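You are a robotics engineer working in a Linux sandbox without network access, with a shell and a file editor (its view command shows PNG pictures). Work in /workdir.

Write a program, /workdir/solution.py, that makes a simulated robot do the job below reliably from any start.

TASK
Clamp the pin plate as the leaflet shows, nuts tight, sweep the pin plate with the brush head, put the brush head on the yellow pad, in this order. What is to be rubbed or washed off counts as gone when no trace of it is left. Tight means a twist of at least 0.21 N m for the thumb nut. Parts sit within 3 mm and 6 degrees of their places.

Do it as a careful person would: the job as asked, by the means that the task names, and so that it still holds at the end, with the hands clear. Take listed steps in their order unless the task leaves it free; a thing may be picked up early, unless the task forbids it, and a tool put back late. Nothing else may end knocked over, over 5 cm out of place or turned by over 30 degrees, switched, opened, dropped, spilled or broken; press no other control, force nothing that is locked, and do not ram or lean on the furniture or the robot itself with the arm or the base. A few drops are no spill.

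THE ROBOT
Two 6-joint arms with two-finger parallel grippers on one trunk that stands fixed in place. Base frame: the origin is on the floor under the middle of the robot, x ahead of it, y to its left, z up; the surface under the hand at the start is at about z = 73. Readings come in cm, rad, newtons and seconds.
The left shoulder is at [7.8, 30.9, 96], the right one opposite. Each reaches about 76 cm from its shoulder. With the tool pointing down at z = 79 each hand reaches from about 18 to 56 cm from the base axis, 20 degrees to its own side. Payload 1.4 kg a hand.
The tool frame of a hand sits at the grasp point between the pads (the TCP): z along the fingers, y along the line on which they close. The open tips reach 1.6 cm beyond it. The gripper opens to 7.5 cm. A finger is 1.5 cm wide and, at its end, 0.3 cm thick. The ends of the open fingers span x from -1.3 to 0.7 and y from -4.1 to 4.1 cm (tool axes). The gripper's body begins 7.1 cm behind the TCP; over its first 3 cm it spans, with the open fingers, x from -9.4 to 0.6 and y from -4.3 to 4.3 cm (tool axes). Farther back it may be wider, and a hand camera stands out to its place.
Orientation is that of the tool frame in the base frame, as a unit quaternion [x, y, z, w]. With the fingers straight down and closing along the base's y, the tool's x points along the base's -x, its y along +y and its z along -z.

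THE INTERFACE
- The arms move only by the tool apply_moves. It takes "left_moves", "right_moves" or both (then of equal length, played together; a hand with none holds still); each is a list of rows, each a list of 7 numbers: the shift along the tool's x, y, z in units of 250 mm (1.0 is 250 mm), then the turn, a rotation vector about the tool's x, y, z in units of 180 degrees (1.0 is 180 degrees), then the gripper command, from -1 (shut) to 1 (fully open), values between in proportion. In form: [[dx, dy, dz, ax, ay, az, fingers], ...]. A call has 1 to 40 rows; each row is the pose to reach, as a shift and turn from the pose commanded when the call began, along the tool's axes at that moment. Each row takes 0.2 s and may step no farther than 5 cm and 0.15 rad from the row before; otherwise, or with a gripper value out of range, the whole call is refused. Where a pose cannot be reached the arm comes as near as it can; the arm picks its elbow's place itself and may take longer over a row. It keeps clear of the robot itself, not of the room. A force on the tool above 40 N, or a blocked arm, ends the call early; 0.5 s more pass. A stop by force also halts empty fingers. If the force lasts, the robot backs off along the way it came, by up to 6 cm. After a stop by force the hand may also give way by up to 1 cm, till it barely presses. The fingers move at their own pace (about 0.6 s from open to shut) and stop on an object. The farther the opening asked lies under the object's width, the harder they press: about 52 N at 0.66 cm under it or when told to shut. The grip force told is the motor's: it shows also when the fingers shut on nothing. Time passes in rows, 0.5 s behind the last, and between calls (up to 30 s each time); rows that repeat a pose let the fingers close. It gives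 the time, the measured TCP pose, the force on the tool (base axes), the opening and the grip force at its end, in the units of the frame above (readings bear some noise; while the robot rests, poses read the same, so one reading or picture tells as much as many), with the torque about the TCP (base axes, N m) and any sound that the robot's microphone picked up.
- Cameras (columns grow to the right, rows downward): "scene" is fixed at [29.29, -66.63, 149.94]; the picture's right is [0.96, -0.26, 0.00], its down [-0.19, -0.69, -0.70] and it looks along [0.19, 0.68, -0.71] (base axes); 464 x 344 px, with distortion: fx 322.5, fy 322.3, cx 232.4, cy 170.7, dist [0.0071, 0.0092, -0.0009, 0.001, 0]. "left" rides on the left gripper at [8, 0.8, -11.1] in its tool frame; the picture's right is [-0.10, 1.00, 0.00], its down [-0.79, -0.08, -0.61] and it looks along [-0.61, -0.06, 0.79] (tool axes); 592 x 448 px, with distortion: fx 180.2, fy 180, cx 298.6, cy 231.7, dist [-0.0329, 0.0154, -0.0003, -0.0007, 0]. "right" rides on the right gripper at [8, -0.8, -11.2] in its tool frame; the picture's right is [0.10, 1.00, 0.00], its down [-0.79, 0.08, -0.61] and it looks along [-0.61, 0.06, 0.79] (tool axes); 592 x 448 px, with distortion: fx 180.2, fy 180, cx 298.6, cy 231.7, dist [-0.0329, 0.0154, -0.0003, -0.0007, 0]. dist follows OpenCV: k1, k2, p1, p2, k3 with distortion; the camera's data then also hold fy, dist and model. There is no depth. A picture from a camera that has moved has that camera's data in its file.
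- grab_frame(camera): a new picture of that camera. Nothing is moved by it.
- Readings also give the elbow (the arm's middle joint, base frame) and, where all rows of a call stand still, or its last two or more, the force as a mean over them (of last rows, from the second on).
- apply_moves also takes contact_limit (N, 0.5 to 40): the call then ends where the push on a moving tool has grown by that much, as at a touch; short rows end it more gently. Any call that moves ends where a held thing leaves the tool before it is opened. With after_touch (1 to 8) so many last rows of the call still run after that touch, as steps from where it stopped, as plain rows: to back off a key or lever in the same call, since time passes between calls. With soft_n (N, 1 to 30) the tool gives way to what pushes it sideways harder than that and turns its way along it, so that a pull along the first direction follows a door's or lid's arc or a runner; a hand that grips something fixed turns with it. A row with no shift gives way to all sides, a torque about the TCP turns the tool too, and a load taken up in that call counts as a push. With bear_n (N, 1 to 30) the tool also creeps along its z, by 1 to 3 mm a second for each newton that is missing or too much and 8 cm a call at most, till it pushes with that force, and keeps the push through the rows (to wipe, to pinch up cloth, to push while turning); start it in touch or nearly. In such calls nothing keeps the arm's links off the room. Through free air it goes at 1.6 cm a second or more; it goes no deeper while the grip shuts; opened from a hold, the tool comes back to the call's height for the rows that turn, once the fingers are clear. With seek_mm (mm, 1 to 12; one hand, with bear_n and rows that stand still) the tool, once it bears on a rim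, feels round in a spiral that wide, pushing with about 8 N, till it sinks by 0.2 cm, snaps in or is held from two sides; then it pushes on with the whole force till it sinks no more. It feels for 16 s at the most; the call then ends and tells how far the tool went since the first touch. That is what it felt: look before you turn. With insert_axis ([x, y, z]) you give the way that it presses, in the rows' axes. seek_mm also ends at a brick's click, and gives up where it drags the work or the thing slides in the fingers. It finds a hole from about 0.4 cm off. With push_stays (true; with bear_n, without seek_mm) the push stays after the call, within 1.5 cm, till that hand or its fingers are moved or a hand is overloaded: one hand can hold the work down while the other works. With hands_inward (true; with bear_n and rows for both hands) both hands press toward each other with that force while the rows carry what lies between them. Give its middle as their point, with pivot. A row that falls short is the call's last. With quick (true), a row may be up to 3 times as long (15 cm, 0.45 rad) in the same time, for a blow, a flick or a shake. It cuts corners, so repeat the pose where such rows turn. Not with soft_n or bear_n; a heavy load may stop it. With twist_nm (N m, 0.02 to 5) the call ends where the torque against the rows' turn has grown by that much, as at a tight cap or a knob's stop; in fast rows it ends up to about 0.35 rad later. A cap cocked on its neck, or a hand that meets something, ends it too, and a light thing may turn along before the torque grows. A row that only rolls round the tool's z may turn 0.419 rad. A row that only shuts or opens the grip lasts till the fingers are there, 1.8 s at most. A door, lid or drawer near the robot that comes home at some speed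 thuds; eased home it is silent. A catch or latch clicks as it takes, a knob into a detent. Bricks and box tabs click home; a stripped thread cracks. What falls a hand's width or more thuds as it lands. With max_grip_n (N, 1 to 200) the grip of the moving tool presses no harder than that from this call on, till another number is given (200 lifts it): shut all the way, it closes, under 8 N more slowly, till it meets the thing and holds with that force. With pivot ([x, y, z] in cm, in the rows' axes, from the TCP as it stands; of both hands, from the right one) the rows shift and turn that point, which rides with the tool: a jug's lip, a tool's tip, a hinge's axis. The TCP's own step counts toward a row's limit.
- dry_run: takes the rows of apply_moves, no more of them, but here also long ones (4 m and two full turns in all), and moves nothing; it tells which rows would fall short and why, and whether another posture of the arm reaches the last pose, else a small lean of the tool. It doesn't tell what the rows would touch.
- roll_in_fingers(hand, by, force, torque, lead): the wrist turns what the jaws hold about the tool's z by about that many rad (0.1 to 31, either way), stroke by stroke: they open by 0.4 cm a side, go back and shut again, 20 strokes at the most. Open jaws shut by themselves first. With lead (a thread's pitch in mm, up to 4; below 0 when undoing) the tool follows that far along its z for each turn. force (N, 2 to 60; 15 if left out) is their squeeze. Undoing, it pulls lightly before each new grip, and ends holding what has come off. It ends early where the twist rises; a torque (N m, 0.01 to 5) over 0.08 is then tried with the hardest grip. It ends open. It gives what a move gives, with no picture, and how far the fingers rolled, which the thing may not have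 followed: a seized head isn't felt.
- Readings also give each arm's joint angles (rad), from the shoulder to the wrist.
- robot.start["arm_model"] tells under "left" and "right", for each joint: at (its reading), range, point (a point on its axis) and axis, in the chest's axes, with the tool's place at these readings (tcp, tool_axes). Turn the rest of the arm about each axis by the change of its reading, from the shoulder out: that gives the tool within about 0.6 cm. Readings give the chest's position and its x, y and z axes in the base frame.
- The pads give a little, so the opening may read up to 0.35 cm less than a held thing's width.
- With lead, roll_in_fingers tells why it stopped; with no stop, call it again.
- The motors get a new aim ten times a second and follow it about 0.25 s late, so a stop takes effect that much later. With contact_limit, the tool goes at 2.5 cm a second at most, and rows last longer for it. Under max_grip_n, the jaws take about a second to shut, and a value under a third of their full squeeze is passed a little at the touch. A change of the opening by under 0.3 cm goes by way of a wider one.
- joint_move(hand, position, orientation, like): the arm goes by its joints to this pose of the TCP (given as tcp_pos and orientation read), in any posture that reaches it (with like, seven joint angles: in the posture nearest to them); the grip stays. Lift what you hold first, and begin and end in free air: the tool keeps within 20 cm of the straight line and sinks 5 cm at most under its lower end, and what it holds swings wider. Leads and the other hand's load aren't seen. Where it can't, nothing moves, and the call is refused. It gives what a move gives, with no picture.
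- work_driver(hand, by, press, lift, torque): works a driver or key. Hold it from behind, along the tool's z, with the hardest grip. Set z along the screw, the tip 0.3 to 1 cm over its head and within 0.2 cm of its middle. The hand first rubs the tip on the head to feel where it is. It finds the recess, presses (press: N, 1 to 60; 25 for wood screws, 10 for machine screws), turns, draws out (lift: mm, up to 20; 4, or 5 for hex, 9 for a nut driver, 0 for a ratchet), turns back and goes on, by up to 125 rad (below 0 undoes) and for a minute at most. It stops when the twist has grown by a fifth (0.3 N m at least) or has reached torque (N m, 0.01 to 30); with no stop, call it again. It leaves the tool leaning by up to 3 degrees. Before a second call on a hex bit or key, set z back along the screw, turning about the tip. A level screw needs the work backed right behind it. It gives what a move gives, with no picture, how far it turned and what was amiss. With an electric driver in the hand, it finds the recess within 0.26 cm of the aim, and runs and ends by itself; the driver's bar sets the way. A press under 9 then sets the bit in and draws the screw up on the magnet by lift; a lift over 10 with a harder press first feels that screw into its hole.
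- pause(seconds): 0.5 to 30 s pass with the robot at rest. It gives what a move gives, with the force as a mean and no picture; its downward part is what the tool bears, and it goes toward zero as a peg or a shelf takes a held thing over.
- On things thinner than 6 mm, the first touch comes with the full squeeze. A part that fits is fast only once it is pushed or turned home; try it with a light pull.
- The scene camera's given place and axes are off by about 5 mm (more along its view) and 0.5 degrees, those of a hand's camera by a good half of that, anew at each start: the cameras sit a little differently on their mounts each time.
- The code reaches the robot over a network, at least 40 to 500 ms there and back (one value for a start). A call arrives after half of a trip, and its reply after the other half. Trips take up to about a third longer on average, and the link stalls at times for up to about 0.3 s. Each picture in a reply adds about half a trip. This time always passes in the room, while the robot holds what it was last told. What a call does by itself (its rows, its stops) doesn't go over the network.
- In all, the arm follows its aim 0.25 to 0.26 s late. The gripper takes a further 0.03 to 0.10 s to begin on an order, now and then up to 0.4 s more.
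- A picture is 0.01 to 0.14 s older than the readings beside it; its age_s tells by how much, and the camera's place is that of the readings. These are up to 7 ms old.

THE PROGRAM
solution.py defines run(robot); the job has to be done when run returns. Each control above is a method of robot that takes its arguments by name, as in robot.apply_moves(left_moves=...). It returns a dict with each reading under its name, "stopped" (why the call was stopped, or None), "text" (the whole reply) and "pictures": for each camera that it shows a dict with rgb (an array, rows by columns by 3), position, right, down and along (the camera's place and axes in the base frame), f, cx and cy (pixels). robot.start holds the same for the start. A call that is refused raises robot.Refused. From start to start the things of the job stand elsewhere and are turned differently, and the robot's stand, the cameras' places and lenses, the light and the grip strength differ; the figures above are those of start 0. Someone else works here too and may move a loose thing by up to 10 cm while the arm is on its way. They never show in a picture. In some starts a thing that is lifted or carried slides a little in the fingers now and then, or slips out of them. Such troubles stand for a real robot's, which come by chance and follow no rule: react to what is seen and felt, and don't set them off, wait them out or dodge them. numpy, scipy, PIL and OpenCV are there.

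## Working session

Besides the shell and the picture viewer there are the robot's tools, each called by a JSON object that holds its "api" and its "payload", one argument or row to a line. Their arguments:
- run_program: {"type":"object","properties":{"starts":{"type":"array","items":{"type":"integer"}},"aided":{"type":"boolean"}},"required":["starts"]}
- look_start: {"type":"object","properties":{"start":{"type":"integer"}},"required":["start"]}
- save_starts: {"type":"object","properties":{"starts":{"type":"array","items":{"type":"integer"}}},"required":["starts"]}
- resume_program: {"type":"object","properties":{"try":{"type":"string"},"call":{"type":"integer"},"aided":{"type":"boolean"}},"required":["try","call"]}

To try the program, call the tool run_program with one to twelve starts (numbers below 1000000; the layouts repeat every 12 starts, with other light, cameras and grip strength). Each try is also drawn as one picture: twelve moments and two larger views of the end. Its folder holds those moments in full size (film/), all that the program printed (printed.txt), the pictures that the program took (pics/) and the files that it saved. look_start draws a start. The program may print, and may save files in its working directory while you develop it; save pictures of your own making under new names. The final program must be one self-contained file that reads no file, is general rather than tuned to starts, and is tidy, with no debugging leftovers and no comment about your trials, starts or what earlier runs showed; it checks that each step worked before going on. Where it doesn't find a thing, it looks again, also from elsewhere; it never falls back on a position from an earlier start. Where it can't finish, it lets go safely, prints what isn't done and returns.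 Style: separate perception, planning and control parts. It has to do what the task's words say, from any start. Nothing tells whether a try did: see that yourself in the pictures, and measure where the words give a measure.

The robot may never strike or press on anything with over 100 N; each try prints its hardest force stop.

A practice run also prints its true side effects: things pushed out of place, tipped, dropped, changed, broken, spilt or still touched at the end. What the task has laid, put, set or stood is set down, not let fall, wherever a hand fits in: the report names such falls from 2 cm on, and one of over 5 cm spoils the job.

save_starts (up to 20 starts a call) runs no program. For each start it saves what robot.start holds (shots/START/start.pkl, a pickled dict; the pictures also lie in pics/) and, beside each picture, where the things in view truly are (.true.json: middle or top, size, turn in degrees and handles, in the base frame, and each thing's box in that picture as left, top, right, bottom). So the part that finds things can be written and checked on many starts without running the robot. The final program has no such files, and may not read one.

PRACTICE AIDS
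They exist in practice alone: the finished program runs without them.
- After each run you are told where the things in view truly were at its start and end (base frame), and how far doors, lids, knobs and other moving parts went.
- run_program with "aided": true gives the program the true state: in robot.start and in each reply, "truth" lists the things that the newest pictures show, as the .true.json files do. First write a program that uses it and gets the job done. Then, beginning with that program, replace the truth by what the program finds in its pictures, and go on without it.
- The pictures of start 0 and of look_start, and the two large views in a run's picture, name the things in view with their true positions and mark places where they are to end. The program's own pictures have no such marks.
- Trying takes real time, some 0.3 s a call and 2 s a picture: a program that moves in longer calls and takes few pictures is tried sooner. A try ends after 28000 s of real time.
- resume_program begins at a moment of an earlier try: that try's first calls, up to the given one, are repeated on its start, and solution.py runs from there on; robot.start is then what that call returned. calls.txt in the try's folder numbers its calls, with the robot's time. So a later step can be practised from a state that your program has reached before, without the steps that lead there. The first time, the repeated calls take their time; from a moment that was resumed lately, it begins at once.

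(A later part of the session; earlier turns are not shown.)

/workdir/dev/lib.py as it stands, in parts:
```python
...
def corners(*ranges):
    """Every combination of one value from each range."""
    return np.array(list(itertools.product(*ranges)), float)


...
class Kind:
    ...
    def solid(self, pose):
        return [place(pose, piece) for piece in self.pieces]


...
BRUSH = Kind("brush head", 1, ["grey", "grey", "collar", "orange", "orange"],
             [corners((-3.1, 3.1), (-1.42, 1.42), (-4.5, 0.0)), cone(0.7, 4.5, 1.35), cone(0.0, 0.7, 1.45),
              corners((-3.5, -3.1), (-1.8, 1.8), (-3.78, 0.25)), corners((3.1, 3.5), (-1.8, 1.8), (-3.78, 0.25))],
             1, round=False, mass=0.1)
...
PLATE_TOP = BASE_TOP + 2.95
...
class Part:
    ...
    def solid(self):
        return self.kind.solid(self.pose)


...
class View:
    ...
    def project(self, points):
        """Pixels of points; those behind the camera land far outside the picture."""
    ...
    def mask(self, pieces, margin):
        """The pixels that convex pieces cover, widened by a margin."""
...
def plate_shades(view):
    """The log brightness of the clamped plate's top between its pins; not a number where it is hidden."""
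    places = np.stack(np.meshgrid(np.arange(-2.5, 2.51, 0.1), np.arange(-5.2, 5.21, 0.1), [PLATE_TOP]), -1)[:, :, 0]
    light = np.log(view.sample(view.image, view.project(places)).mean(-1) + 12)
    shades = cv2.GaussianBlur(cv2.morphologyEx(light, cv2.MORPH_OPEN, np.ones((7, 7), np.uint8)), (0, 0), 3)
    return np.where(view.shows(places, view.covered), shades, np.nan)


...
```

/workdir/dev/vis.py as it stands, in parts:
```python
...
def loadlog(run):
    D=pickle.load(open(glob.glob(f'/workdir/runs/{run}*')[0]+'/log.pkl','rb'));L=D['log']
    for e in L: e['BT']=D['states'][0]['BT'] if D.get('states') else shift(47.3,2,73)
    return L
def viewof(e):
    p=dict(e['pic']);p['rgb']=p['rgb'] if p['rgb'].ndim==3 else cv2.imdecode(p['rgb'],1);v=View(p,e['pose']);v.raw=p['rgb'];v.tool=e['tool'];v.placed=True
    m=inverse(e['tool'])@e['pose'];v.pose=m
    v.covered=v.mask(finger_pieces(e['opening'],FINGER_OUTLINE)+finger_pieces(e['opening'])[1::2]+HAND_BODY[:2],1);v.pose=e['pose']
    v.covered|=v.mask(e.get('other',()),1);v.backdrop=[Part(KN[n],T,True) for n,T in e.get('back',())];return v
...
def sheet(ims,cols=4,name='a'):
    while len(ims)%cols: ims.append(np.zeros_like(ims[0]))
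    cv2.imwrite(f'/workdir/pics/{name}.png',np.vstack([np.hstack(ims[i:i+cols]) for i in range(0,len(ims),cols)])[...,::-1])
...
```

```bash
cd /workdir/dev; sed -n 1,330p src/80_job.py
```

```text
# --------------------------------------------------------------------------------------
# Control: looking, picking and placing with two hands.
# --------------------------------------------------------------------------------------

# Places of the left hand for looking over the bench, as x, y, z, heading and lean in degrees.
SURVEY = [(-12, 30, 19, 0, 5), (-10, 43, 18, 25, 5), (-2, 28, 18, 70, 10), (-3, 38, 18, 10, 30),
          (-2, 18, 18, -20, 35), (2, 12, 18, -80, 20), (-14, 14, 20, -70, 5)]
PARKING = (-17, 44, 22, 20, 0)
# How far a held part may lie from where it is seen: along the camera's line of sight, and along the jaws.
UNSEEN_SLIDES = [(0, 0), (0, 0), (0, 0.15), (0, -0.15), *[(sign * along, 0) for along in (0.14, 0.3, 0.5, 0.75) for sign in (1, -1)]]


def stance(side, x, y, z, heading, lean):
    """A tool pose given for the left hand, mirrored for the right one."""
    sign = 1 if side == "left" else -1
    return shift(x, sign * y, z) @ tool_turn(np.radians(sign * heading), np.radians(lean))


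def clear_above(tool, points, obstacles):
    """The tool pose raised till the points are well above the obstacles."""
    return shift(z=max(1.2 - obstacles.widened(1.0).gap(tool, points), 0.0)) @ tool


class Hands:
    """Both arms, and what they know of the bench."""

    def __init__(self, robot):
        bench = first_bench_pose(robot.start)
        self.arms = [Arm(robot, side, bench) for side in SIDES]
        self.scene = Scene()
        self.planner = Planner(self.scene, [arm.model for arm in self.arms])
        self.first_views = [arm.register(robot.start["pictures"][arm.side]) for arm in self.arms]
        self.lenses = dict(zip(self.arms, self.first_views))
        self.surveys, self.searched = 0, False

    def other(self, arm):
        return self.arms[1 - self.arms.index(arm)]

    def look(self, arm):
        for holder in self.arms:
            if holder.held:
                holder.held.pose = holder.held_pose
        return arm.look(self.scene.parts, [] if self.other(arm).parked else self.other(arm).pieces())

    def travel(self, arm, tool, opening=None):
        """Brings a hand to a tool pose, after the other one has made room."""
        self.park(self.other(arm))
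        arm.travel(tool, self.scene.relief(arm.held), opening)

    def park(self, arm):
        if not arm.parked:
            arm.travel(stance(arm.side, *PARKING), self.scene.relief(arm.held))
            arm.parked = True

    def withdraw(self, arm):
        """Draws the hand straight up."""
        tool = arm.tool
        tools = straight_path(tool, clear_above(tool, arm.points(), self.scene.relief(arm.held)), 1.0, 1.0)
        arm.send(arm.rows_through(paced(arm.side, arm.model.joints_near(np.array([tool] + tools)), 1.5), 2.0))
        arm.drop_lag()

    def side_views(self, arm):
        """A view of a held part from the free hand, if it finds a place for one. It goes back the way it came."""
        watcher, part = self.other(arm), Part(arm.held.kind, arm.held_pose)
        balls = arm_balls(arm.model, arm.model.joints_at(arm.tool))
        legs = watching_way(watcher.model, watcher.tool, self.lenses[watcher], part, arm.pieces(), arm.sight(), balls, self.scene.relief())
        if not legs:
            return []
        watcher.follow(legs, FULL_OPENING)
        view = self.look(watcher)
        watcher.follow([leg[::-1] for leg in legs[::-1]])
        watcher.parked = True
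        return [view] if view.placed else []

    def check_hold(self, arm, thoroughly=False):
        """Looks how the held part lies in the fingers; from the side too, if asked or if it has slid."""
        self.check_grip(arm)
        kind, views = arm.held.kind, [self.look(arm)]
        hold = fit_in_hand(kind, arm.hold, views)
        if thoroughly or length((hold - arm.hold)[:3, 3]) > 0.15:
            hold = fit_in_hand(kind, arm.hold, views + self.side_views(arm))
        arm.hold = hold

    def survey(self):
        """Looks over the whole bench for the parts that are missing, from other places each time."""
        views, self.first_views = self.first_views, []
        offset = self.surveys % 3 * np.array([-2.0, 3.0, 0.0, 12.0, 0.0]) * (-1) ** (self.surveys * np.array([0, 1, 0, 1, 0]))
        for arm in self.arms[::-1]:
            for place_of_hand in SURVEY:
                self.travel(arm, stance(arm.side, *(place_of_hand + offset)), FULL_OPENING)
                views.append(self.look(arm))
        views = [view for view in views if view.placed]
        self.scene.furnishings = self.scene.furnishings or find_furnishings(views)
        self.scene.search(views)
        self.surveys, self.searched = self.surveys + 1, True
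        for p in self.scene.loose(): note("found", p.kind.name, f"{p.merit:.2f}", pose=p.pose, kind=p.kind, quiet=p.merit > .85)  #D
        note("!surveyed", {k.name: n for k, n in self.scene.missing().items()})  #D

    def look_around(self, arm, spot):
        """Views of a spot from several sides."""
        views = []
        outward = spot - arm.model.shoulder()
        for swing in np.radians((-50, 0, 50)):
            heading = np.arctan2(outward[1], outward[0]) + swing
            tools = np.array([shift(*spot[:2], 13) @ turn("z", heading) @ shift(-back) @ tool_turn(0, lean)
                              for back in (6, 10, 14, 18, 22) for lean in (0.1, 0.35, 0.6)])
            tools = tools[slack_of(arm.model.joints_at(tools)) > 0.2]
            if len(tools):
                self.travel(arm, clear_above(tools[0], arm.points(FULL_OPENING), self.scene.relief().widened(1.5)), FULL_OPENING)
                views.append(self.look(arm))
        return [view for view in views if view.placed]

    def seek(self, arm, parts, views=None):
        """Forgets where parts were, and looks for them nearby."""
        spot = parts[0].pose[:3, 3]
        views = views or self.look_around(arm, spot)
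        self.scene.forget(parts)
        self.scene.search(views, spot)
        self.searched = False
        for part, found in itertools.product(parts, self.scene.loose()):
            if found.kind is part.kind and length(found.pose[:3, 3] - part.pose[:3, 3]) < 0.4:
                found.confirmed = True
        note("!sought", [p.kind.name for p in parts], spot.round(1), {k.name: n for k, n in self.scene.missing().items()})  #D
        for p in self.scene.loose():  #D
            if p.kind in [q.kind for q in parts]: note("found", p.kind.name, f"{p.merit:.2f}", p.confirmed, pose=p.pose, kind=p.kind)  #D

    def pick(self, arm, move):
        """Takes a part, after a look from above and another from between the open fingers, and lifts it."""
        part, opening = move.part, move.width + JAW_PLAY
        grip = inverse(part.pose) @ move.start @ move.grip
        away = -(part.pose @ grip)[:3, 2] if move.run_up else UP

        def above(tool):
            return clear_above(shift(*move.run_up * away) @ tool, arm.points(opening), self.scene.relief())

        def give_up(reason):
            arm.open(opening)
            arm.move(shift(*move.run_up * away) @ arm.tool)
            self.withdraw(arm)
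            self.seek(arm, [part])
            raise Setback(reason)

        planned = part.pose @ grip
        self.travel(arm, above(planned), opening)
        views = [self.look(arm)]
        gone = self.scene.vanished(views[0], part.pose[:3, 3])
        if not (self.scene.refit(part, views) or part.confirmed or part in gone):
            gone.insert(0, part)
        if gone:
            self.seek(arm, gone)
            raise Setback("something has moved")
        tool = part.pose @ grip
        change = step_between(planned, tool)
        if length(change[:3]) > 0.4 or length(change[3:]) > 0.15:
            raise Setback(f"the {part.kind.name} lies otherwise than it seemed")

        arm.settle(shift(z=-0.7) @ above(tool), PINCH, 0.2)
        if move.run_up:
            arm.settle(shift(*move.run_up * away) @ tool, PINCH, 0.2, contact_limit=10)
        arm.settle(tool, PINCH, 0.18, away, contact_limit=10)
        views.append(self.look(arm))
        if not (self.scene.refit(part, views) or part.confirmed):
            give_up(f"the {part.kind.name} is not between the fingers")
        tool = part.pose @ grip
        note("at grasp", step=step_between(tool, arm.tool))  #D
        if length(place(tool, PINCH) - place(arm.tool, PINCH)) > 0.22:
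            arm.settle(tool, PINCH, 0.18, away, contact_limit=10)
            note("corrected", step=step_between(tool, arm.tool))  #D

        hold = inverse(move.grip)
        slide = step_between(hold, inverse(arm.tool) @ tool @ hold)
        if length(slide[:3]) > 0.6:
            give_up(f"the fingers do not get around the {part.kind.name}")
        arm.shut()
        note("shut", arm.opening, move.width)  #D
        if abs(arm.opening + 0.1 - move.width) > 0.45:
            give_up(f"the fingers did not shut on the {part.kind.name}")
        arm.carry(part, nudged(hold, slide * (1, 0, 1, 0, 1, 0)))
        part.confirmed = False
        arm.move(shift(z=resting_depth(part.kind, part.pose) + 1.5) @ arm.tool, stride=0.8)

    def check_grip(self, arm):
        """Ends the present action if the part is no longer between the fingers."""
        if arm.empty:
            part = arm.held
            part.pose = arm.held_pose
            arm.carry(None)
            self.withdraw(arm)
            self.seek(arm, [part])
            raise Setback(f"the {part.kind.name} slipped out of the fingers")

    def carry_over(self, arm, pose):
        """Carries the held part to just above a pose."""
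        self.check_grip(arm)
        self.travel(arm, clear_above(arm.holding_at(pose), arm.points(), self.scene.relief(arm.held)))
        self.check_grip(arm)

    def bring_down(self, arm, pose, depth):
        """Lowers the held part toward a pose till it bears. Returns how far above the pose it stays."""
        def left():
            return arm.held_pose[2, 3] - pose[2, 3]

        rim = depth + np.arange(0.25, -0.35, -0.08) if depth else []
        heights = np.r_[rim, np.arange(depth - 0.6, 0.3, -0.4), np.arange(0.2, -0.6, -0.1)]
        arm.send(arm.rows_through(arm.model.reading_for(arm.holding_at(shift(z=heights) @ pose)), 1.0), contact_limit=5)
        note("lowered", f"left {left():.2f}", bool(arm.reply["stopped"]), arm.reply[arm.side + "_force"], step=step_between(pose, arm.held_pose))  #D
        for _ in range(3):
            before = left()
            if not 0.25 < before < depth - 0.4:
                break
            heights = np.arange(before, -0.5, -0.15)
            rocking = turn("z", np.arange(len(heights)) * 1.2) @ turn("x", 0.02) @ turn("z", np.arange(len(heights)) * -1.2)
            middle = shift(*pose[:3, 3])
            poses = shift(z=heights) @ middle @ rocking @ inverse(middle) @ pose
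            arm.send(arm.rows_through(arm.model.reading_for(arm.holding_at(poses)), 1.0), contact_limit=14)
            note("rocked", f"left {left():.2f}", bool(arm.reply["stopped"]), arm.reply[arm.side + "_force"], step=step_between(pose, arm.held_pose))  #D
            if left() > before - 0.1:
                break
        return left()

    def lower(self, arm, pose, depth):
        """Tries till the held part has gone into its place. The height of each touch guides the next try."""
        kind = arm.held.kind
        enough = np.clip(depth - 0.7, 0.4, 1.5 if kind.round else 0.4) if depth else 0.7
        slides, rise = list(np.array(UNSEEN_SLIDES) @ (arm.sight(), arm.tool[:3, 1])), 0.0
        for attempt in range(10):
            self.check_hold(arm, thoroughly=attempt in (1, 6))
            slide = slides.pop(np.argmin([abs(slide[2] - rise) / 0.12 + length(slide) / 0.3 for slide in slides]))
            aim = shift(*-slide) @ pose
            tip = place(arm.hold @ inverse(pose), pose[:3, 3] - kind.half[2] * UP)
            if not arm.settle(arm.holding_at(shift(z=depth + 0.35) @ aim), tip, 0.09 if depth else 0.25):
                break
            left = self.bring_down(arm, aim, depth)
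            self.check_grip(arm)
            if left < enough:
                return
            rise = depth - left + slide[2] - 0.05 if abs(depth - left) < 0.6 else 0.0
            arm.move(arm.holding_at(shift(z=max(left, depth) + 1.3) @ aim), stride=0.8)
        raise Setback(f"the {kind.name} does not go into its place")

    def let_go(self, arm, pose):
        """Opens the fingers from a part that now rests at a pose, and draws them away."""
        arm.open(arm.opening + 0.1 + JAW_PLAY)
        arm.held.pose = pose
        arm.carry(None)
        self.withdraw(arm)

    def put(self, arm, move):
        part, site, goal = move.part, move.target, move.goal
        self.carry_over(arm, shift(z=site.depth + 0.3) @ move.end)
        self.lower(arm, move.end, site.depth)
        self.let_go(arm, goal.pose if goal else site.pose)
        views = [self.look(arm)]
        if not goal:
            if not self.scene.refit(part, views):
                self.seek(arm, [part])
            return
        goal.felt = True
        if not self.scene.shown(part, views):
            views = self.look_around(arm, part.pose[:3, 3])
            if not self.scene.shown(part, views):
                self.seek(arm, [part], views)
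                raise Setback(f"the {part.kind.name} is not in its place")
        part.fitted, goal.part = True, part

    def set_down(self, arm):
        """Empties a hand onto a free place of the mat, or else onto what is below it."""
        arm.wait()
        self.check_grip(arm)
        self.withdraw(arm)
        part = arm.held
        part.pose = arm.held_pose
        for pose in self.planner.unloading(arm.model, part, arm.hold)[:1]:
            self.carry_over(arm, pose)
        drop = self.scene.relief(part).gap(arm.held_pose, part.kind.rim) + 0.8
        arm.move(shift(z=-drop) @ arm.tool, stride=0.3, contact_limit=5)
        note("!set down", part.kind.name, pose=arm.held_pose, kind=part.kind)  #D
        self.let_go(arm, arm.held_pose)
        self.seek(arm, [part])

    def shove(self, arm, shove):
        part, before = shove.part, shove.part.pose
        self.travel(arm, clear_above(shove.tools[0], arm.points(0.0), self.scene.relief()), 0.0)
        if self.scene.refit(part, [self.look(arm)]) or part.confirmed:
            tools = shift(*(part.pose - before)[:2, 3]) @ shove.tools
            arm.settle(shift(z=1.5) @ tools[0], PINCH, 0.12)
            arm.move(*tools, stride=0.4, contact_limit=10)
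            note("!shoved", arm.reply["stopped"], step=step_between(tools[-1], arm.tool))  #D
            part.pose = shove.end
            self.withdraw(arm)
        self.seek(arm, [part])


# --------------------------------------------------------------------------------------
# Control: turning the nuts, and sweeping.
# --------------------------------------------------------------------------------------

NUT_OPENING = 4.8
TIGHT_TWIST = 0.29
SWEEP_PRESS = 0.6


def draw_tight(arm, start, centre):
    """Turns a gripped nut on in small steps. Tells whether it has taken the full twist beyond the idle one."""
    twists, idle = [], np.median(arm.idle_twists)
    for angle in np.arange(0.05, 1.8, 0.05):
        arm.move(turned_about(centre, angle) @ start)
        twists.append(arm.twist - idle)
        twist = np.median(twists[-3:])
        if len(twists) > 2 and twist > TIGHT_TWIST:
            note("!tight", np.round(twists, 2), f"idle {idle:.2f}")  #D
            return True
        if angle > 0.5 and twist < 0.08:
            break
    note("!not tight", np.round(twists, 2), f"idle {idle:.2f}")  #D
    return False


def tighten(hands, nut):
    """Runs a nut down its thread stroke by stroke, and draws it tight."""
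    seat = on_stud(NUT, nut.pose[:2, 3], NUT_LEVEL)
    arm, stroke = max(((arm, turning_stroke(arm.model, seat.pose[:3, 3])) for arm in hands.arms), key=lambda way: len(way[1]))
    stroke = shift(z=-THREAD_PITCH * ROLL_STEP * np.arange(len(stroke)) / (2 * np.pi)) @ stroke
    hands.travel(arm, shift(z=3) @ stroke[0], NUT_OPENING)
    seated = np.allclose(nut.pose, seat.pose)
    note("== TIGHTEN", arm.side, len(stroke))  #D
    for _ in range(4 + int(1.5 * THREAD_LENGTH / np.ptp(stroke[:, 2, 3]))):
        height = height_on_stud(seat, hands.look(arm))
        note("!h%.2f" % height, pose=shift(z=height) @ seat.pose, kind=NUT)  #D
        tools = shift(z=0.0 if seated else height) @ stroke
```

```bash
cd /workdir/dev; sed -n 331,500p src/80_job.py
```

```text
        arm.settle(tools[0], PINCH, 0.25)
        arm.shut(GRIP_FORCE if seated else 18)
        gripped, tight = abs(arm.opening - NUT.width) < 0.5, False
        if gripped and seated:
            seated = tight = draw_tight(arm, tools[0], seat.pose[:3, 3])
        elif gripped:
            free = arm.move(*tools, twist_nm=0.12)
            note("turned", free, arm.twist, arm.opening)  #D
            if free and height > 0.15:
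                arm.idle_twists.append(arm.twist)
            seated = not free or height == 0
        arm.open(NUT_OPENING)
        if tight or not gripped:
            break
        done = np.argmin([length(step_between(tool, arm.tool)[3:]) for tool in tools])
        arm.move(*(shift(z=np.linspace(0, 1, done + 1)) @ tools[done::-1]))
        arm.drop_lag()
    hands.withdraw(arm)
    if not tight or height > 0.35:
        raise Setback("a thumb nut does not come tight")
    nut.pose = seat.pose


def sweep(hands, arm, pose):
    """Brushes the plate from end to end, round by round, till the dust is gone and its look no longer changes."""
    def over(y, z):
        return arm.holding_at(shift(y=y, z=z) @ pose)

    def inspect():
        hands.carry_over(arm, shift(y=10 if arm.side == "left" else -10, z=6) @ pose)
        view = hands.look(arm)
        view.covered |= view.mask(arm.held.solid, 6)
        return plate_shades(view)

    lags = {-1: np.zeros(3), 1: np.zeros(3)}
    shades = [inspect()]
    for _ in range(7):
        hands.carry_over(arm, pose)
        hands.check_hold(arm)
        arm.settle(over(0, 0.8), PINCH, 0.25)
        arm.move(over(0, -SWEEP_PRESS), stride=0.2)
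        for end in (-1, 1, -1, 1, -1, 1, -1):
            aim = shift(y=end * SWEEP_REACH, z=-SWEEP_PRESS) @ pose
            if not arm.move(arm.holding_at(shift(*-lags[end]) @ aim)):
                raise Setback("the brush head was stopped")
            note("   pass", arm.held_pose[:3, 3], arm.reply[arm.side + "_force"])  #D
            lags[end] = np.clip(lags[end] + 0.7 * (arm.held_pose - aim)[:3, 3] * (1, 1, 0), -1.5, 1.5)
        hands.look(arm); note("   brush", pose=arm.held_pose, kind=BRUSH)  #D
        arm.move(over(0, 3))
        arm.drop_lag()
        shades.append(inspect())
        note("!dust %.2f change %.2f" % (unevenness(shades[-1]), unevenness(shades[-2] - shades[-1])))  #D
        if len(shades) > 3 and unevenness(shades[-2] - shades[-1]) < 0.08 and unevenness(shades[-1]) < 0.3:
            return
    raise Setback("the dust does not come off the pin plate")


# --------------------------------------------------------------------------------------
# Control: the job, step by step.
# --------------------------------------------------------------------------------------

class Job:
    def __init__(self, robot):
        self.hands = Hands(robot)
        self.scene, self.planner = self.hands.scene, self.hands.planner
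        self.leaflet, self.pad, self.swept = leaflet_steps(), pad_goals(), False

    def steps(self):
        """What is to be done, in order, each with a try at it that tells whether it is done."""
        fitting = [(f"fit the {goals[0].kind.name}" + "s" * (len(goals) > 1), functools.partial(self.fit, goals))
                   for goals in self.leaflet]
        return fitting + [("tighten the thumb nuts", self.tighten_nuts), ("sweep the pin plate", self.sweep_plate),
                          ("put the brush head on the pad", functools.partial(self.fit, self.pad)),
                          ("take the hands away", self.stand_clear)]

    def persist(self, attempt, tries=20):
        """Repeats a try, each time with empty hands, till it tells that it is done. Tells whether it did."""
        for _ in range(tries):
            try:
                for arm in self.hands.arms:
                    if arm.held:
                        self.hands.set_down(arm)
                checkpoint(self)  #D
                if attempt():
                    return True
            except Setback as setback:
                print(f"Setback: {setback}.")
                note("SETBACK", setback)  #D
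        return False

    def take_stock(self, goals):
        """Looks for the parts that are missing, and counts those as fitted that turn out to be in their places."""
        kind, scene = goals[0].kind, self.scene
        if scene.missing() and not (self.hands.searched and any(part.kind is kind for part in scene.loose())):
            self.hands.survey()
        for goal in goals:
            if goal.felt and not goal.part and kind in scene.missing():
                part, arm = Part(kind, goal.pose), self.hands.arms[int(goal.pose[1, 3] < 0)]
                part.merit = 0  #D
                scene.parts += [part] * scene.shown(part, self.hands.look_around(arm, goal.pose[:3, 3]), faintly=True)
            for part in scene.loose():
                if part.kind is kind and not goal.part and not goal.sway and goal.takes(part.pose):
                    note("!claimed", kind.name, pose=part.pose, kind=kind)  #D
                    part.fitted, goal.part = True, part

    def fetch(self, goals):
        """Does the next thing toward some goals. Returns the move if a hand now holds a part for one of them."""
        kind = goals[0].kind
        parts = [part for part in self.scene.loose() if part.kind is kind]
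        action = self.planner.next_action(parts, goals)
        describe(action)  #D
        if action is None:
            self.scene.forget(parts)
            raise Setback(f"no {kind.name} was found that a hand can take")
        arm = self.hands.arms[action.arm]
        if isinstance(action, Shove):
            return self.hands.shove(arm, action)
        self.hands.pick(arm, action)
        return action if action.goal else self.hands.put(arm, action)

    def fit(self, goals):
        """Works toward having every part of a kind at one of the goals. Tells whether all are."""
        if not self.scene.complete(goals[0].kind):
            self.take_stock(goals)
        if not self.scene.complete(goals[0].kind):
            move = self.fetch([goal for goal in goals if not goal.part])
            if move:
                self.hands.put(self.hands.arms[move.arm], move)
        return self.scene.complete(goals[0].kind)

    def tighten_nuts(self):
        first_nut, second_nut = (goal.part for goal in self.leaflet[-1])
        for nut in (first_nut, second_nut, first_nut):
            tighten(self.hands, nut)
        return True

    def sweep_plate(self):
        """Sweeps the plate, and takes the brush head on toward the pad while it is in the hand."""
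        if not self.swept:
            self.take_stock([sweeping_goal()])
            move = self.fetch([sweeping_goal()])
            if move:
                arm = self.hands.arms[move.arm]
                sweep(self.hands, arm, move.end)
                self.swept = True
                move = self.planner.onward(move, self.pad)
                describe(move)  #D
                if move:
                    self.hands.put(arm, move)
        return self.swept

    def stand_clear(self):
        for arm in self.hands.arms:
            self.hands.park(arm)
        return True


def run(robot):
    job = Job(robot)
    steps = job.steps()
    while steps and job.persist(steps[0][1]):
        steps.pop(0)
    if steps:
        job.persist(job.stand_clear, tries=4)
        print("Not done: " + "; ".join(name for name, _ in steps[:-1] or steps) + ".")
    else:
        print("Done: the plate is clamped and swept, and the brush head is on the pad.")
```

```bash
cd /workdir/dev; cp -r src src_bak8; cat t4.py; cat tplan.py; cat vis.py; cat sm.py; ls /workdir/runs | tail -30
```

```text
from vis import *
import sys
def direction(view,hidden,pose):
    score=0
    for face in (-1,1):
        holes=np.array([ring(0.15, face*STRAP.half[2], 6) + (*hole, 0) for hole in (STRAP_STUD_HOLE, STRAP_HEEL_HOLE)])
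        points=place(pose,np.array([holes,holes*(-1,1,1)]).reshape(-1,3)).reshape(2,2,6,3)
        seen=view.shows(points,hidden).all((0,2))
        to=view.eye-points[0,:,0];facing=np.maximum(face*unit(to)@pose[:3,2],0)
        blue=view.sample(view.colours.evidence('blue'),view.project(points)).mean(-1)
        li=np.log(view.sample(view.image,view.project(points)).sum(-1).mean(-1)+20)
        score=score+np.array([(seen*(facing>0)*(blue[1]-blue[0])).sum(),(seen*(facing>0)*(li[1]-li[0])).sum(),(seen*facing).sum()/2])
    return score
R=[]
for run in sys.argv[1:]:
    L=loadlog(run)
    for k,e in enumerate(L):
        for s,pieces in e.get('pieces',[]):
            if s.startswith('refit strap'):
                c=pieces[0].reshape(2,2,2,3);ax=[unit(c[1,0,0]-c[0,0,0]),unit(c[0,1,0]-c[0,0,0]),unit(c[0,0,1]-c[0,0,0])];T=make_pose(pieces[0].mean(0),np.array(ax).T)
                t=min(truths(e,'strap clamp'),key=lambda t:length(t[0]-T[:3,3]),default=None)
                if t is None or length(t[0]-T[:3,3])>1: continue
                a=np.radians(t[1]['yaw']);right=T[:2,0]@(np.cos(a),np.sin(a))>0
                if not right: T=T@turn('z',np.pi)
                v=viewof(e);d=direction(v,v.covered,T);S=Search([v],FLOOR)
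                R.append((d[2],run[-2:],k,d[:2],right,np.allclose(S.right_way_round(STRAP,T)[:3,0],T[:3,0])))
for r in sorted(R,key=first): print('%.2f'%r[0],*r[1:])
from vis import *
import sys,time
SH={3:-5,6:-5,7:-5,8:-10}
def BT(s): return shift(47.3,2+SH.get(s%12,0),73)
def layout(L):
    s=Scene();s.furnishings,P=pickle.load(open(f'det{L}.pkl','rb'));s.parts=[Part(KN[n],T) for n,T in P]
    if L==5:
        s.parts=[p for p in s.parts if length(p.pose[:2,3]-(-9,50))>4]+[Part(BRUSH,shift(-8.35,48,1.7)@turn('z',np.arctan2(.9,-.43)+np.pi/2)@turn('x',np.pi/2))]
    for p in s.parts:
        if p.kind in(PLATE,STRAP) and p.pose[2,2]<0: p.pose=p.pose@turn('x',np.pi)
    M=[ArmModel(h,BT(L)) for h in SIDES]
    for m in M: m.anchor=np.array([0,.8,1.2,1,0,0])
    return s,M
if __name__=='__main__':
  for L in map(int,sys.argv[1:]):
    sc,M=layout(L);print('== L',L,'strokes',[[len(turning_stroke(m,on_stud(NUT,s,NUT_LEVEL).pose[:3,3])) for m in M] for s in STUDS]);PL=Planner(sc,M)
    for goals in leaflet_steps()+[[sweeping_goal()]]:
        for _ in range(9):
            G=[g for g in goals if g.part is None];P=[p for p in sc.parts if p.kind is goals[0].kind and not p.fitted]
            if not G or not P: break
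            t=time.time();m=PL.next_action(P,G)
            if m is None: print('   NO PLAN',P[0].kind.name,[(p.pose[:3,3],p.pose[:3,2]) for p in P],f'{time.time()-t:.1f}s');[setattr(p,'fitted',True) or setattr(p,'pose',g.pose) for p,g in zip(P,G)];break
            if isinstance(m,Shove): print('SHOVE',m.part.kind.name,SIDES[m.arm],round(m.cost,1),m.part.pose[:3,3],m.end[:3,3],desc(m.tools[0]),f'{time.time()-t:.1f}s');m.part.pose=m.end;continue
            if m.cost>11 or not m.goal or len(sys.argv)==2: print(f'{m.part.kind.name:14s}{SIDES[m.arm]:6s}{m.cost:5.1f}',m.part.pose[:3,3].round(1),desc(m.start@m.grip),f'w{m.width:.1f} ->',m.end[:3,3].round(1),desc(m.end@m.grip),'' if m.goal else 'STOP',f'{time.time()-t:.1f}s',flush=True)
            m.part.pose=m.target.pose
            if m.goal: m.goal.part=m.part;m.part.fitted=True;m.part.pose=m.goal.pose
    if m and m.goal and m.goal.sway:
        o=PL.onward(m,pad_goals());print('   onward',o and (round(o.cost,1),bool(o.goal)))
import pickle,glob,numpy as np,cv2
from lib import *
np.set_printoptions(precision=2,suppress=True,linewidth=200)
KN={k.name:k for k in KINDS}
def loadlog(run):
    D=pickle.load(open(glob.glob(f'/workdir/runs/{run}*')[0]+'/log.pkl','rb'));L=D['log']
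    for e in L: e['BT']=D['states'][0]['BT'] if D.get('states') else shift(47.3,2,73)
    return L
def viewof(e):
    p=dict(e['pic']);p['rgb']=p['rgb'] if p['rgb'].ndim==3 else cv2.imdecode(p['rgb'],1);v=View(p,e['pose']);v.raw=p['rgb'];v.tool=e['tool'];v.placed=True
    m=inverse(e['tool'])@e['pose'];v.pose=m
    v.covered=v.mask(finger_pieces(e['opening'],FINGER_OUTLINE)+finger_pieces(e['opening'])[1::2]+HAND_BODY[:2],1);v.pose=e['pose']
    v.covered|=v.mask(e.get('other',()),1);v.backdrop=[Part(KN[n],T,True) for n,T in e.get('back',())];return v
def truths(e,name): return [(place(inverse(e['BT']),t['centre']),t) for t in e['truth'] or [] if t['name']==name]
def crop(v,at,half=40,z=4,sets=(),label='',gamma=.8,dots=()):
    c=np.round(v.project(np.array(at,float))).astype(int) if len(at)==3 else np.array(at)
    M=np.array([[z,0,-z*(c[0]-half)+z/2-.5],[0,z,-z*(c[1]-half)+z/2-.5]],float)
    im=cv2.warpAffine((255*(v.raw/255.)**gamma).astype(np.uint8),M,(2*half*z,2*half*z),flags=cv2.INTER_CUBIC)
    for pieces,col in zip(sets,[(255,0,255),(0,255,0),(255,255,0),(0,255,255)]):
        pts,_=silhouette(v,pieces,1.5)
        for p in v.project(pts)@M[:,:2].T+M[:,2]: cv2.circle(im,tuple(np.round(p).astype(int)),1,col,-1)
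    for d in dots: cv2.circle(im,tuple(np.round(M[:,:2]@v.project(np.array(d,float))+M[:,2]).astype(int)),2,(255,0,0),-1)
    cv2.putText(im,label,(3,14),0,.45,(255,255,0),1);return im
def sheet(ims,cols=4,name='a'):
    while len(ims)%cols: ims.append(np.zeros_like(ims[0]))
    cv2.imwrite(f'/workdir/pics/{name}.png',np.vstack([np.hstack(ims[i:i+cols]) for i in range(0,len(ims),cols)])[...,::-1])
def loadstate(run,call=None):
    S=pickle.load(open(glob.glob(f'/workdir/runs/{run}*')[0]+'/log.pkl','rb'))['states']
    st=S[-1] if call is None else [s for s in S if s['calls']==call][0]
    sc=Scene();sc.furnishings=st['furn'];sc.parts=[Part(KN[n],T,f) for n,T,f in st['parts']]
    ms=[ArmModel(h,st['BT']) for h in SIDES]
    for m,a in zip(ms,st['arms']): m.__dict__.update(a['model'])
    steps=leaflet_steps()
    for g in sum(steps,[]): g.part=next((p for p in sc.parts if p.fitted and p.kind is g.kind and length((p.pose-g.pose)[:2,3])<.5),None)
    return sc,ms,steps
def desc(T): return f'lean{np.degrees(np.arccos(-T[2,2])):3.0f} hd{np.degrees(np.arctan2(-T[0,1],T[1,1])):5.0f} pit{np.degrees(np.arcsin(-T[2,0])):4.0f} jaw{np.degrees(np.arcsin(T[2,1])):4.0f}'
"""compact summary of notes.txt: one line per action"""
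import sys,glob,re
for pat in sys.argv[1:]:
  for d in sorted(glob.glob(f'/workdir/runs/{pat}*')):
    print('#',d.split('/')[-1]);cur='';last=None
    def flush():
        global last
        key=re.sub(r'^\s*\d+ p\d+ ','',cur)
        if cur and key!=last: print(cur)
        last=key
    for l in open(d+'/notes.txt'):
        l=re.sub(r' +',' ',l.strip());m=re.match(r'(\d+) (p-?\d+) (.*)',l)
        if not m: continue
        c,p,t=m.groups()
        if t.startswith('=='):
            flush();g=re.match(r'== t=\d+ real=\d+ \w+ (\w+) (\w)\w+ [\d.]+ (\[.*?\]) lean ?(\d+).*-> (\[.*?\]) lean ?(\d+).*?(STOP)?$',t)
            cur=f'{c} {p} '+(f"{g[1]} {g[2]} ({','.join(str(round(float(x))) for x in g[3][1:-1].split()[:2])}) {g[4]}>{g[6]}{' STOP' if g[7] else ''}" if g else re.sub(r'== t=\d+ real=\d+ ','',t)[:90])
        elif t.startswith('in hand'):
            g=re.match(r'in hand (\d) .*mm (\[.*?\]) deg (\[.*?\]) at .* tilt (\d+)(?: \| err mm \[(.*?)\] true tilt (\d+))?',t)
            n=lambda s:sum(float(x)**2 for x in s.strip('[]').split())**.5
            cur+=f" |{'1v ' if g[1]=='1' else ''}d{n(g[2]):.0f}/{n(g[3]):.0f}"+(f" e{n(' '.join(g[5].split()[:2])):.1f} t{g[4]}/{g[6]}" if g[5] else '')
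        elif t.startswith(('lowered','rocked')): cur+=f" {t[0].upper()}{t.split()[2]}"
        elif t.startswith('sits'): g=re.search(r'rating (\S+) agreement (\S+)',t);cur+=f' ok{g[1]},{g[2]}'
        elif t.startswith('!h'): cur+=' '+t.split()[0][2:]
        elif t.startswith('!tight'): cur+=' '+t[-48:]
        elif t.startswith(('SETBACK','stopped','sound','!')): cur+=' !'+t.replace('SETBACK ','')[:70]
        elif t.startswith('low share'): cur+=f' ls{t.split()[2]}' if float(t.split()[2])<.42 else ''
    flush()
026_start36
026_start37
026_start38
026_start39
026_start40
026_start41
026_start42
026_start43
026_start44
026_start45
026_start46
026_start47
027_start39
028_start49
028_start51
028_start53
028_start54
028_start55
028_start57
028_start58
028_start59
029_start60
029_start61
029_start62
029_start64
029_start65
029_start66
029_start67
029_start68
030_start61
```

```bash
cd /workdir/dev; grep -n -i "brush\|dust" /workdir/runs/029_start65/notes.txt | tail -22 | cut -c1-200; cat /workdir/runs/029_start65/printed.txt | head; grep -n "dust" /workdir/runs/029_start6*/notes.txt | cut -c1-100
```

```text
368: 777 p131 == t=1390 real=2894 brush head left 6.2 [-8.3 48.   1.8] lean 40 hd  116 pit -40 jaw   0 -> [ 0.   0.  11.2] lean 50 hd  -90 pit  50 jaw   0 
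369: 781 p132 refit brush head merit 1.15 mm [-0.5 -0.5 -0.1] deg [ 0.1  0.  -0.6] at [-8.4 47.9  1.8] tilt 90
372: 785 p133 refit brush head merit 1.21 mm [-0.3 -0.2 -0. ] deg [-0.1 -0.  -0.1] at [-8.4 47.9  1.8] tilt 90
384: 804 p136    brush at [ 0.1 -5.  11.2] tilt 1
385: 808 p137 !dust 0.03 change nan
395: 823 p139    brush at [ 0.2 -5.2 11.2] tilt 2
396: 827 p140 !dust 0.07 change 0.03
406: 841 p142    brush at [-0.1 -5.  11.2] tilt 1
407: 845 p143 !dust 0.06 change 0.02
408: 845 p143 == t=1509 real=3269 brush head left 6.4 [ 0.  10.3 17. ] lean 50 hd  -90 pit  50 jaw   0 -> [ 9.  34.5  5.3] lean 50 hd   15 pit  50 jaw   0 
413: 855 p145 sits brush head rating 0.49 agreement 0.39 mm [ 1.9  0.8 -0. ] deg [ 0.  -0.3  2. ] at [ 9.  34.5  5.3] tilt 0
solution.py:1384: RuntimeWarning: All-NaN slice encountered
  return np.nanmax(shades) - np.nanmedian(shades)
Done: the plate is clamped and swept, and the brush head is on the pad.
/workdir/runs/029_start60/notes.txt:335: 699 p120 !dust 0.14 change 0.45
/workdir/runs/029_start60/notes.txt:346: 717 p123 !dust 0.14 change 0.02
/workdir/runs/029_start60/notes.txt:357: 735 p126 !dust 0.15 change 0.01
/workdir/runs/029_start64/notes.txt:339: 730 p124 !dust 0.14 change 0.44
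/workdir/runs/029_start64/notes.txt:350: 748 p127 !dust 0.12 change 0.02
/workdir/runs/029_start64/notes.txt:361: 766 p130 !dust 0.14 change 0.02
/workdir/runs/029_start65/notes.txt:385: 808 p137 !dust 0.03 change nan
/workdir/runs/029_start65/notes.txt:396: 827 p140 !dust 0.07 change 0.03
/workdir/runs/029_start65/notes.txt:407: 845 p143 !dust 0.06 change 0.02
/workdir/runs/029_start66/notes.txt:351: 735 p128 !dust 0.02 change nan
/workdir/runs/029_start66/notes.txt:362: 755 p131 !dust 0.11 change 0.00
/workdir/runs/029_start66/notes.txt:373: 773 p134 !dust 0.06 change 0.01
/workdir/runs/029_start67/notes.txt:358: 731 p127 !dust 0.22 change 0.49
/workdir/runs/029_start67/notes.txt:369: 750 p130 !dust 0.26 change 0.03
/workdir/runs/029_start67/notes.txt:380: 768 p133 !dust 0.16 change 0.10
/workdir/runs/029_start67/notes.txt:391: 786 p136 !dust 0.23 change 0.02
/workdir/runs/029_start68/notes.txt:344: 716 p131 !dust 0.22 change 0.45
/workdir/runs/029_start68/notes.txt:355: 734 p134 !dust 0.17 change 0.05
/workdir/runs/029_start68/notes.txt:366: 752 p137 !dust 0.19 change 0.02
```

```bash
cd /workdir/dev; cat > t6.py <<'E'
from vis import *
ims=[]
for run,ks in (('029_start65',(134,137,140)),('029_start66',(125,128,131)),('029_start67',(124,127,133))):
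    L=loadlog(run)
    for k in ks:
        e=L[k];v=viewof(e);im=v.raw.copy()
        cov=v.covered|v.mask(BRUSH.solid(e['tool']@e['hold']),6)
        im[cov>0]=im[cov>0]//2+np.array([60,0,0],np.uint8)
        for p in v.project(corners((-2.5,2.5),(-5.2,5.2),[PLATE_TOP])): cv2.circle(im,tuple(np.round(p).astype(int)),2,(255,0,255),-1)
        v.covered=cov
        cv2.putText(im,f"{run[-2:]} {k} {np.isfinite(plate_shades(v)).mean():.2f}",(3,14),0,.5,(255,255,0),1);ims.append(im)
sheet(ims,3)
E
python t6.py
```

```text
(no output)
```

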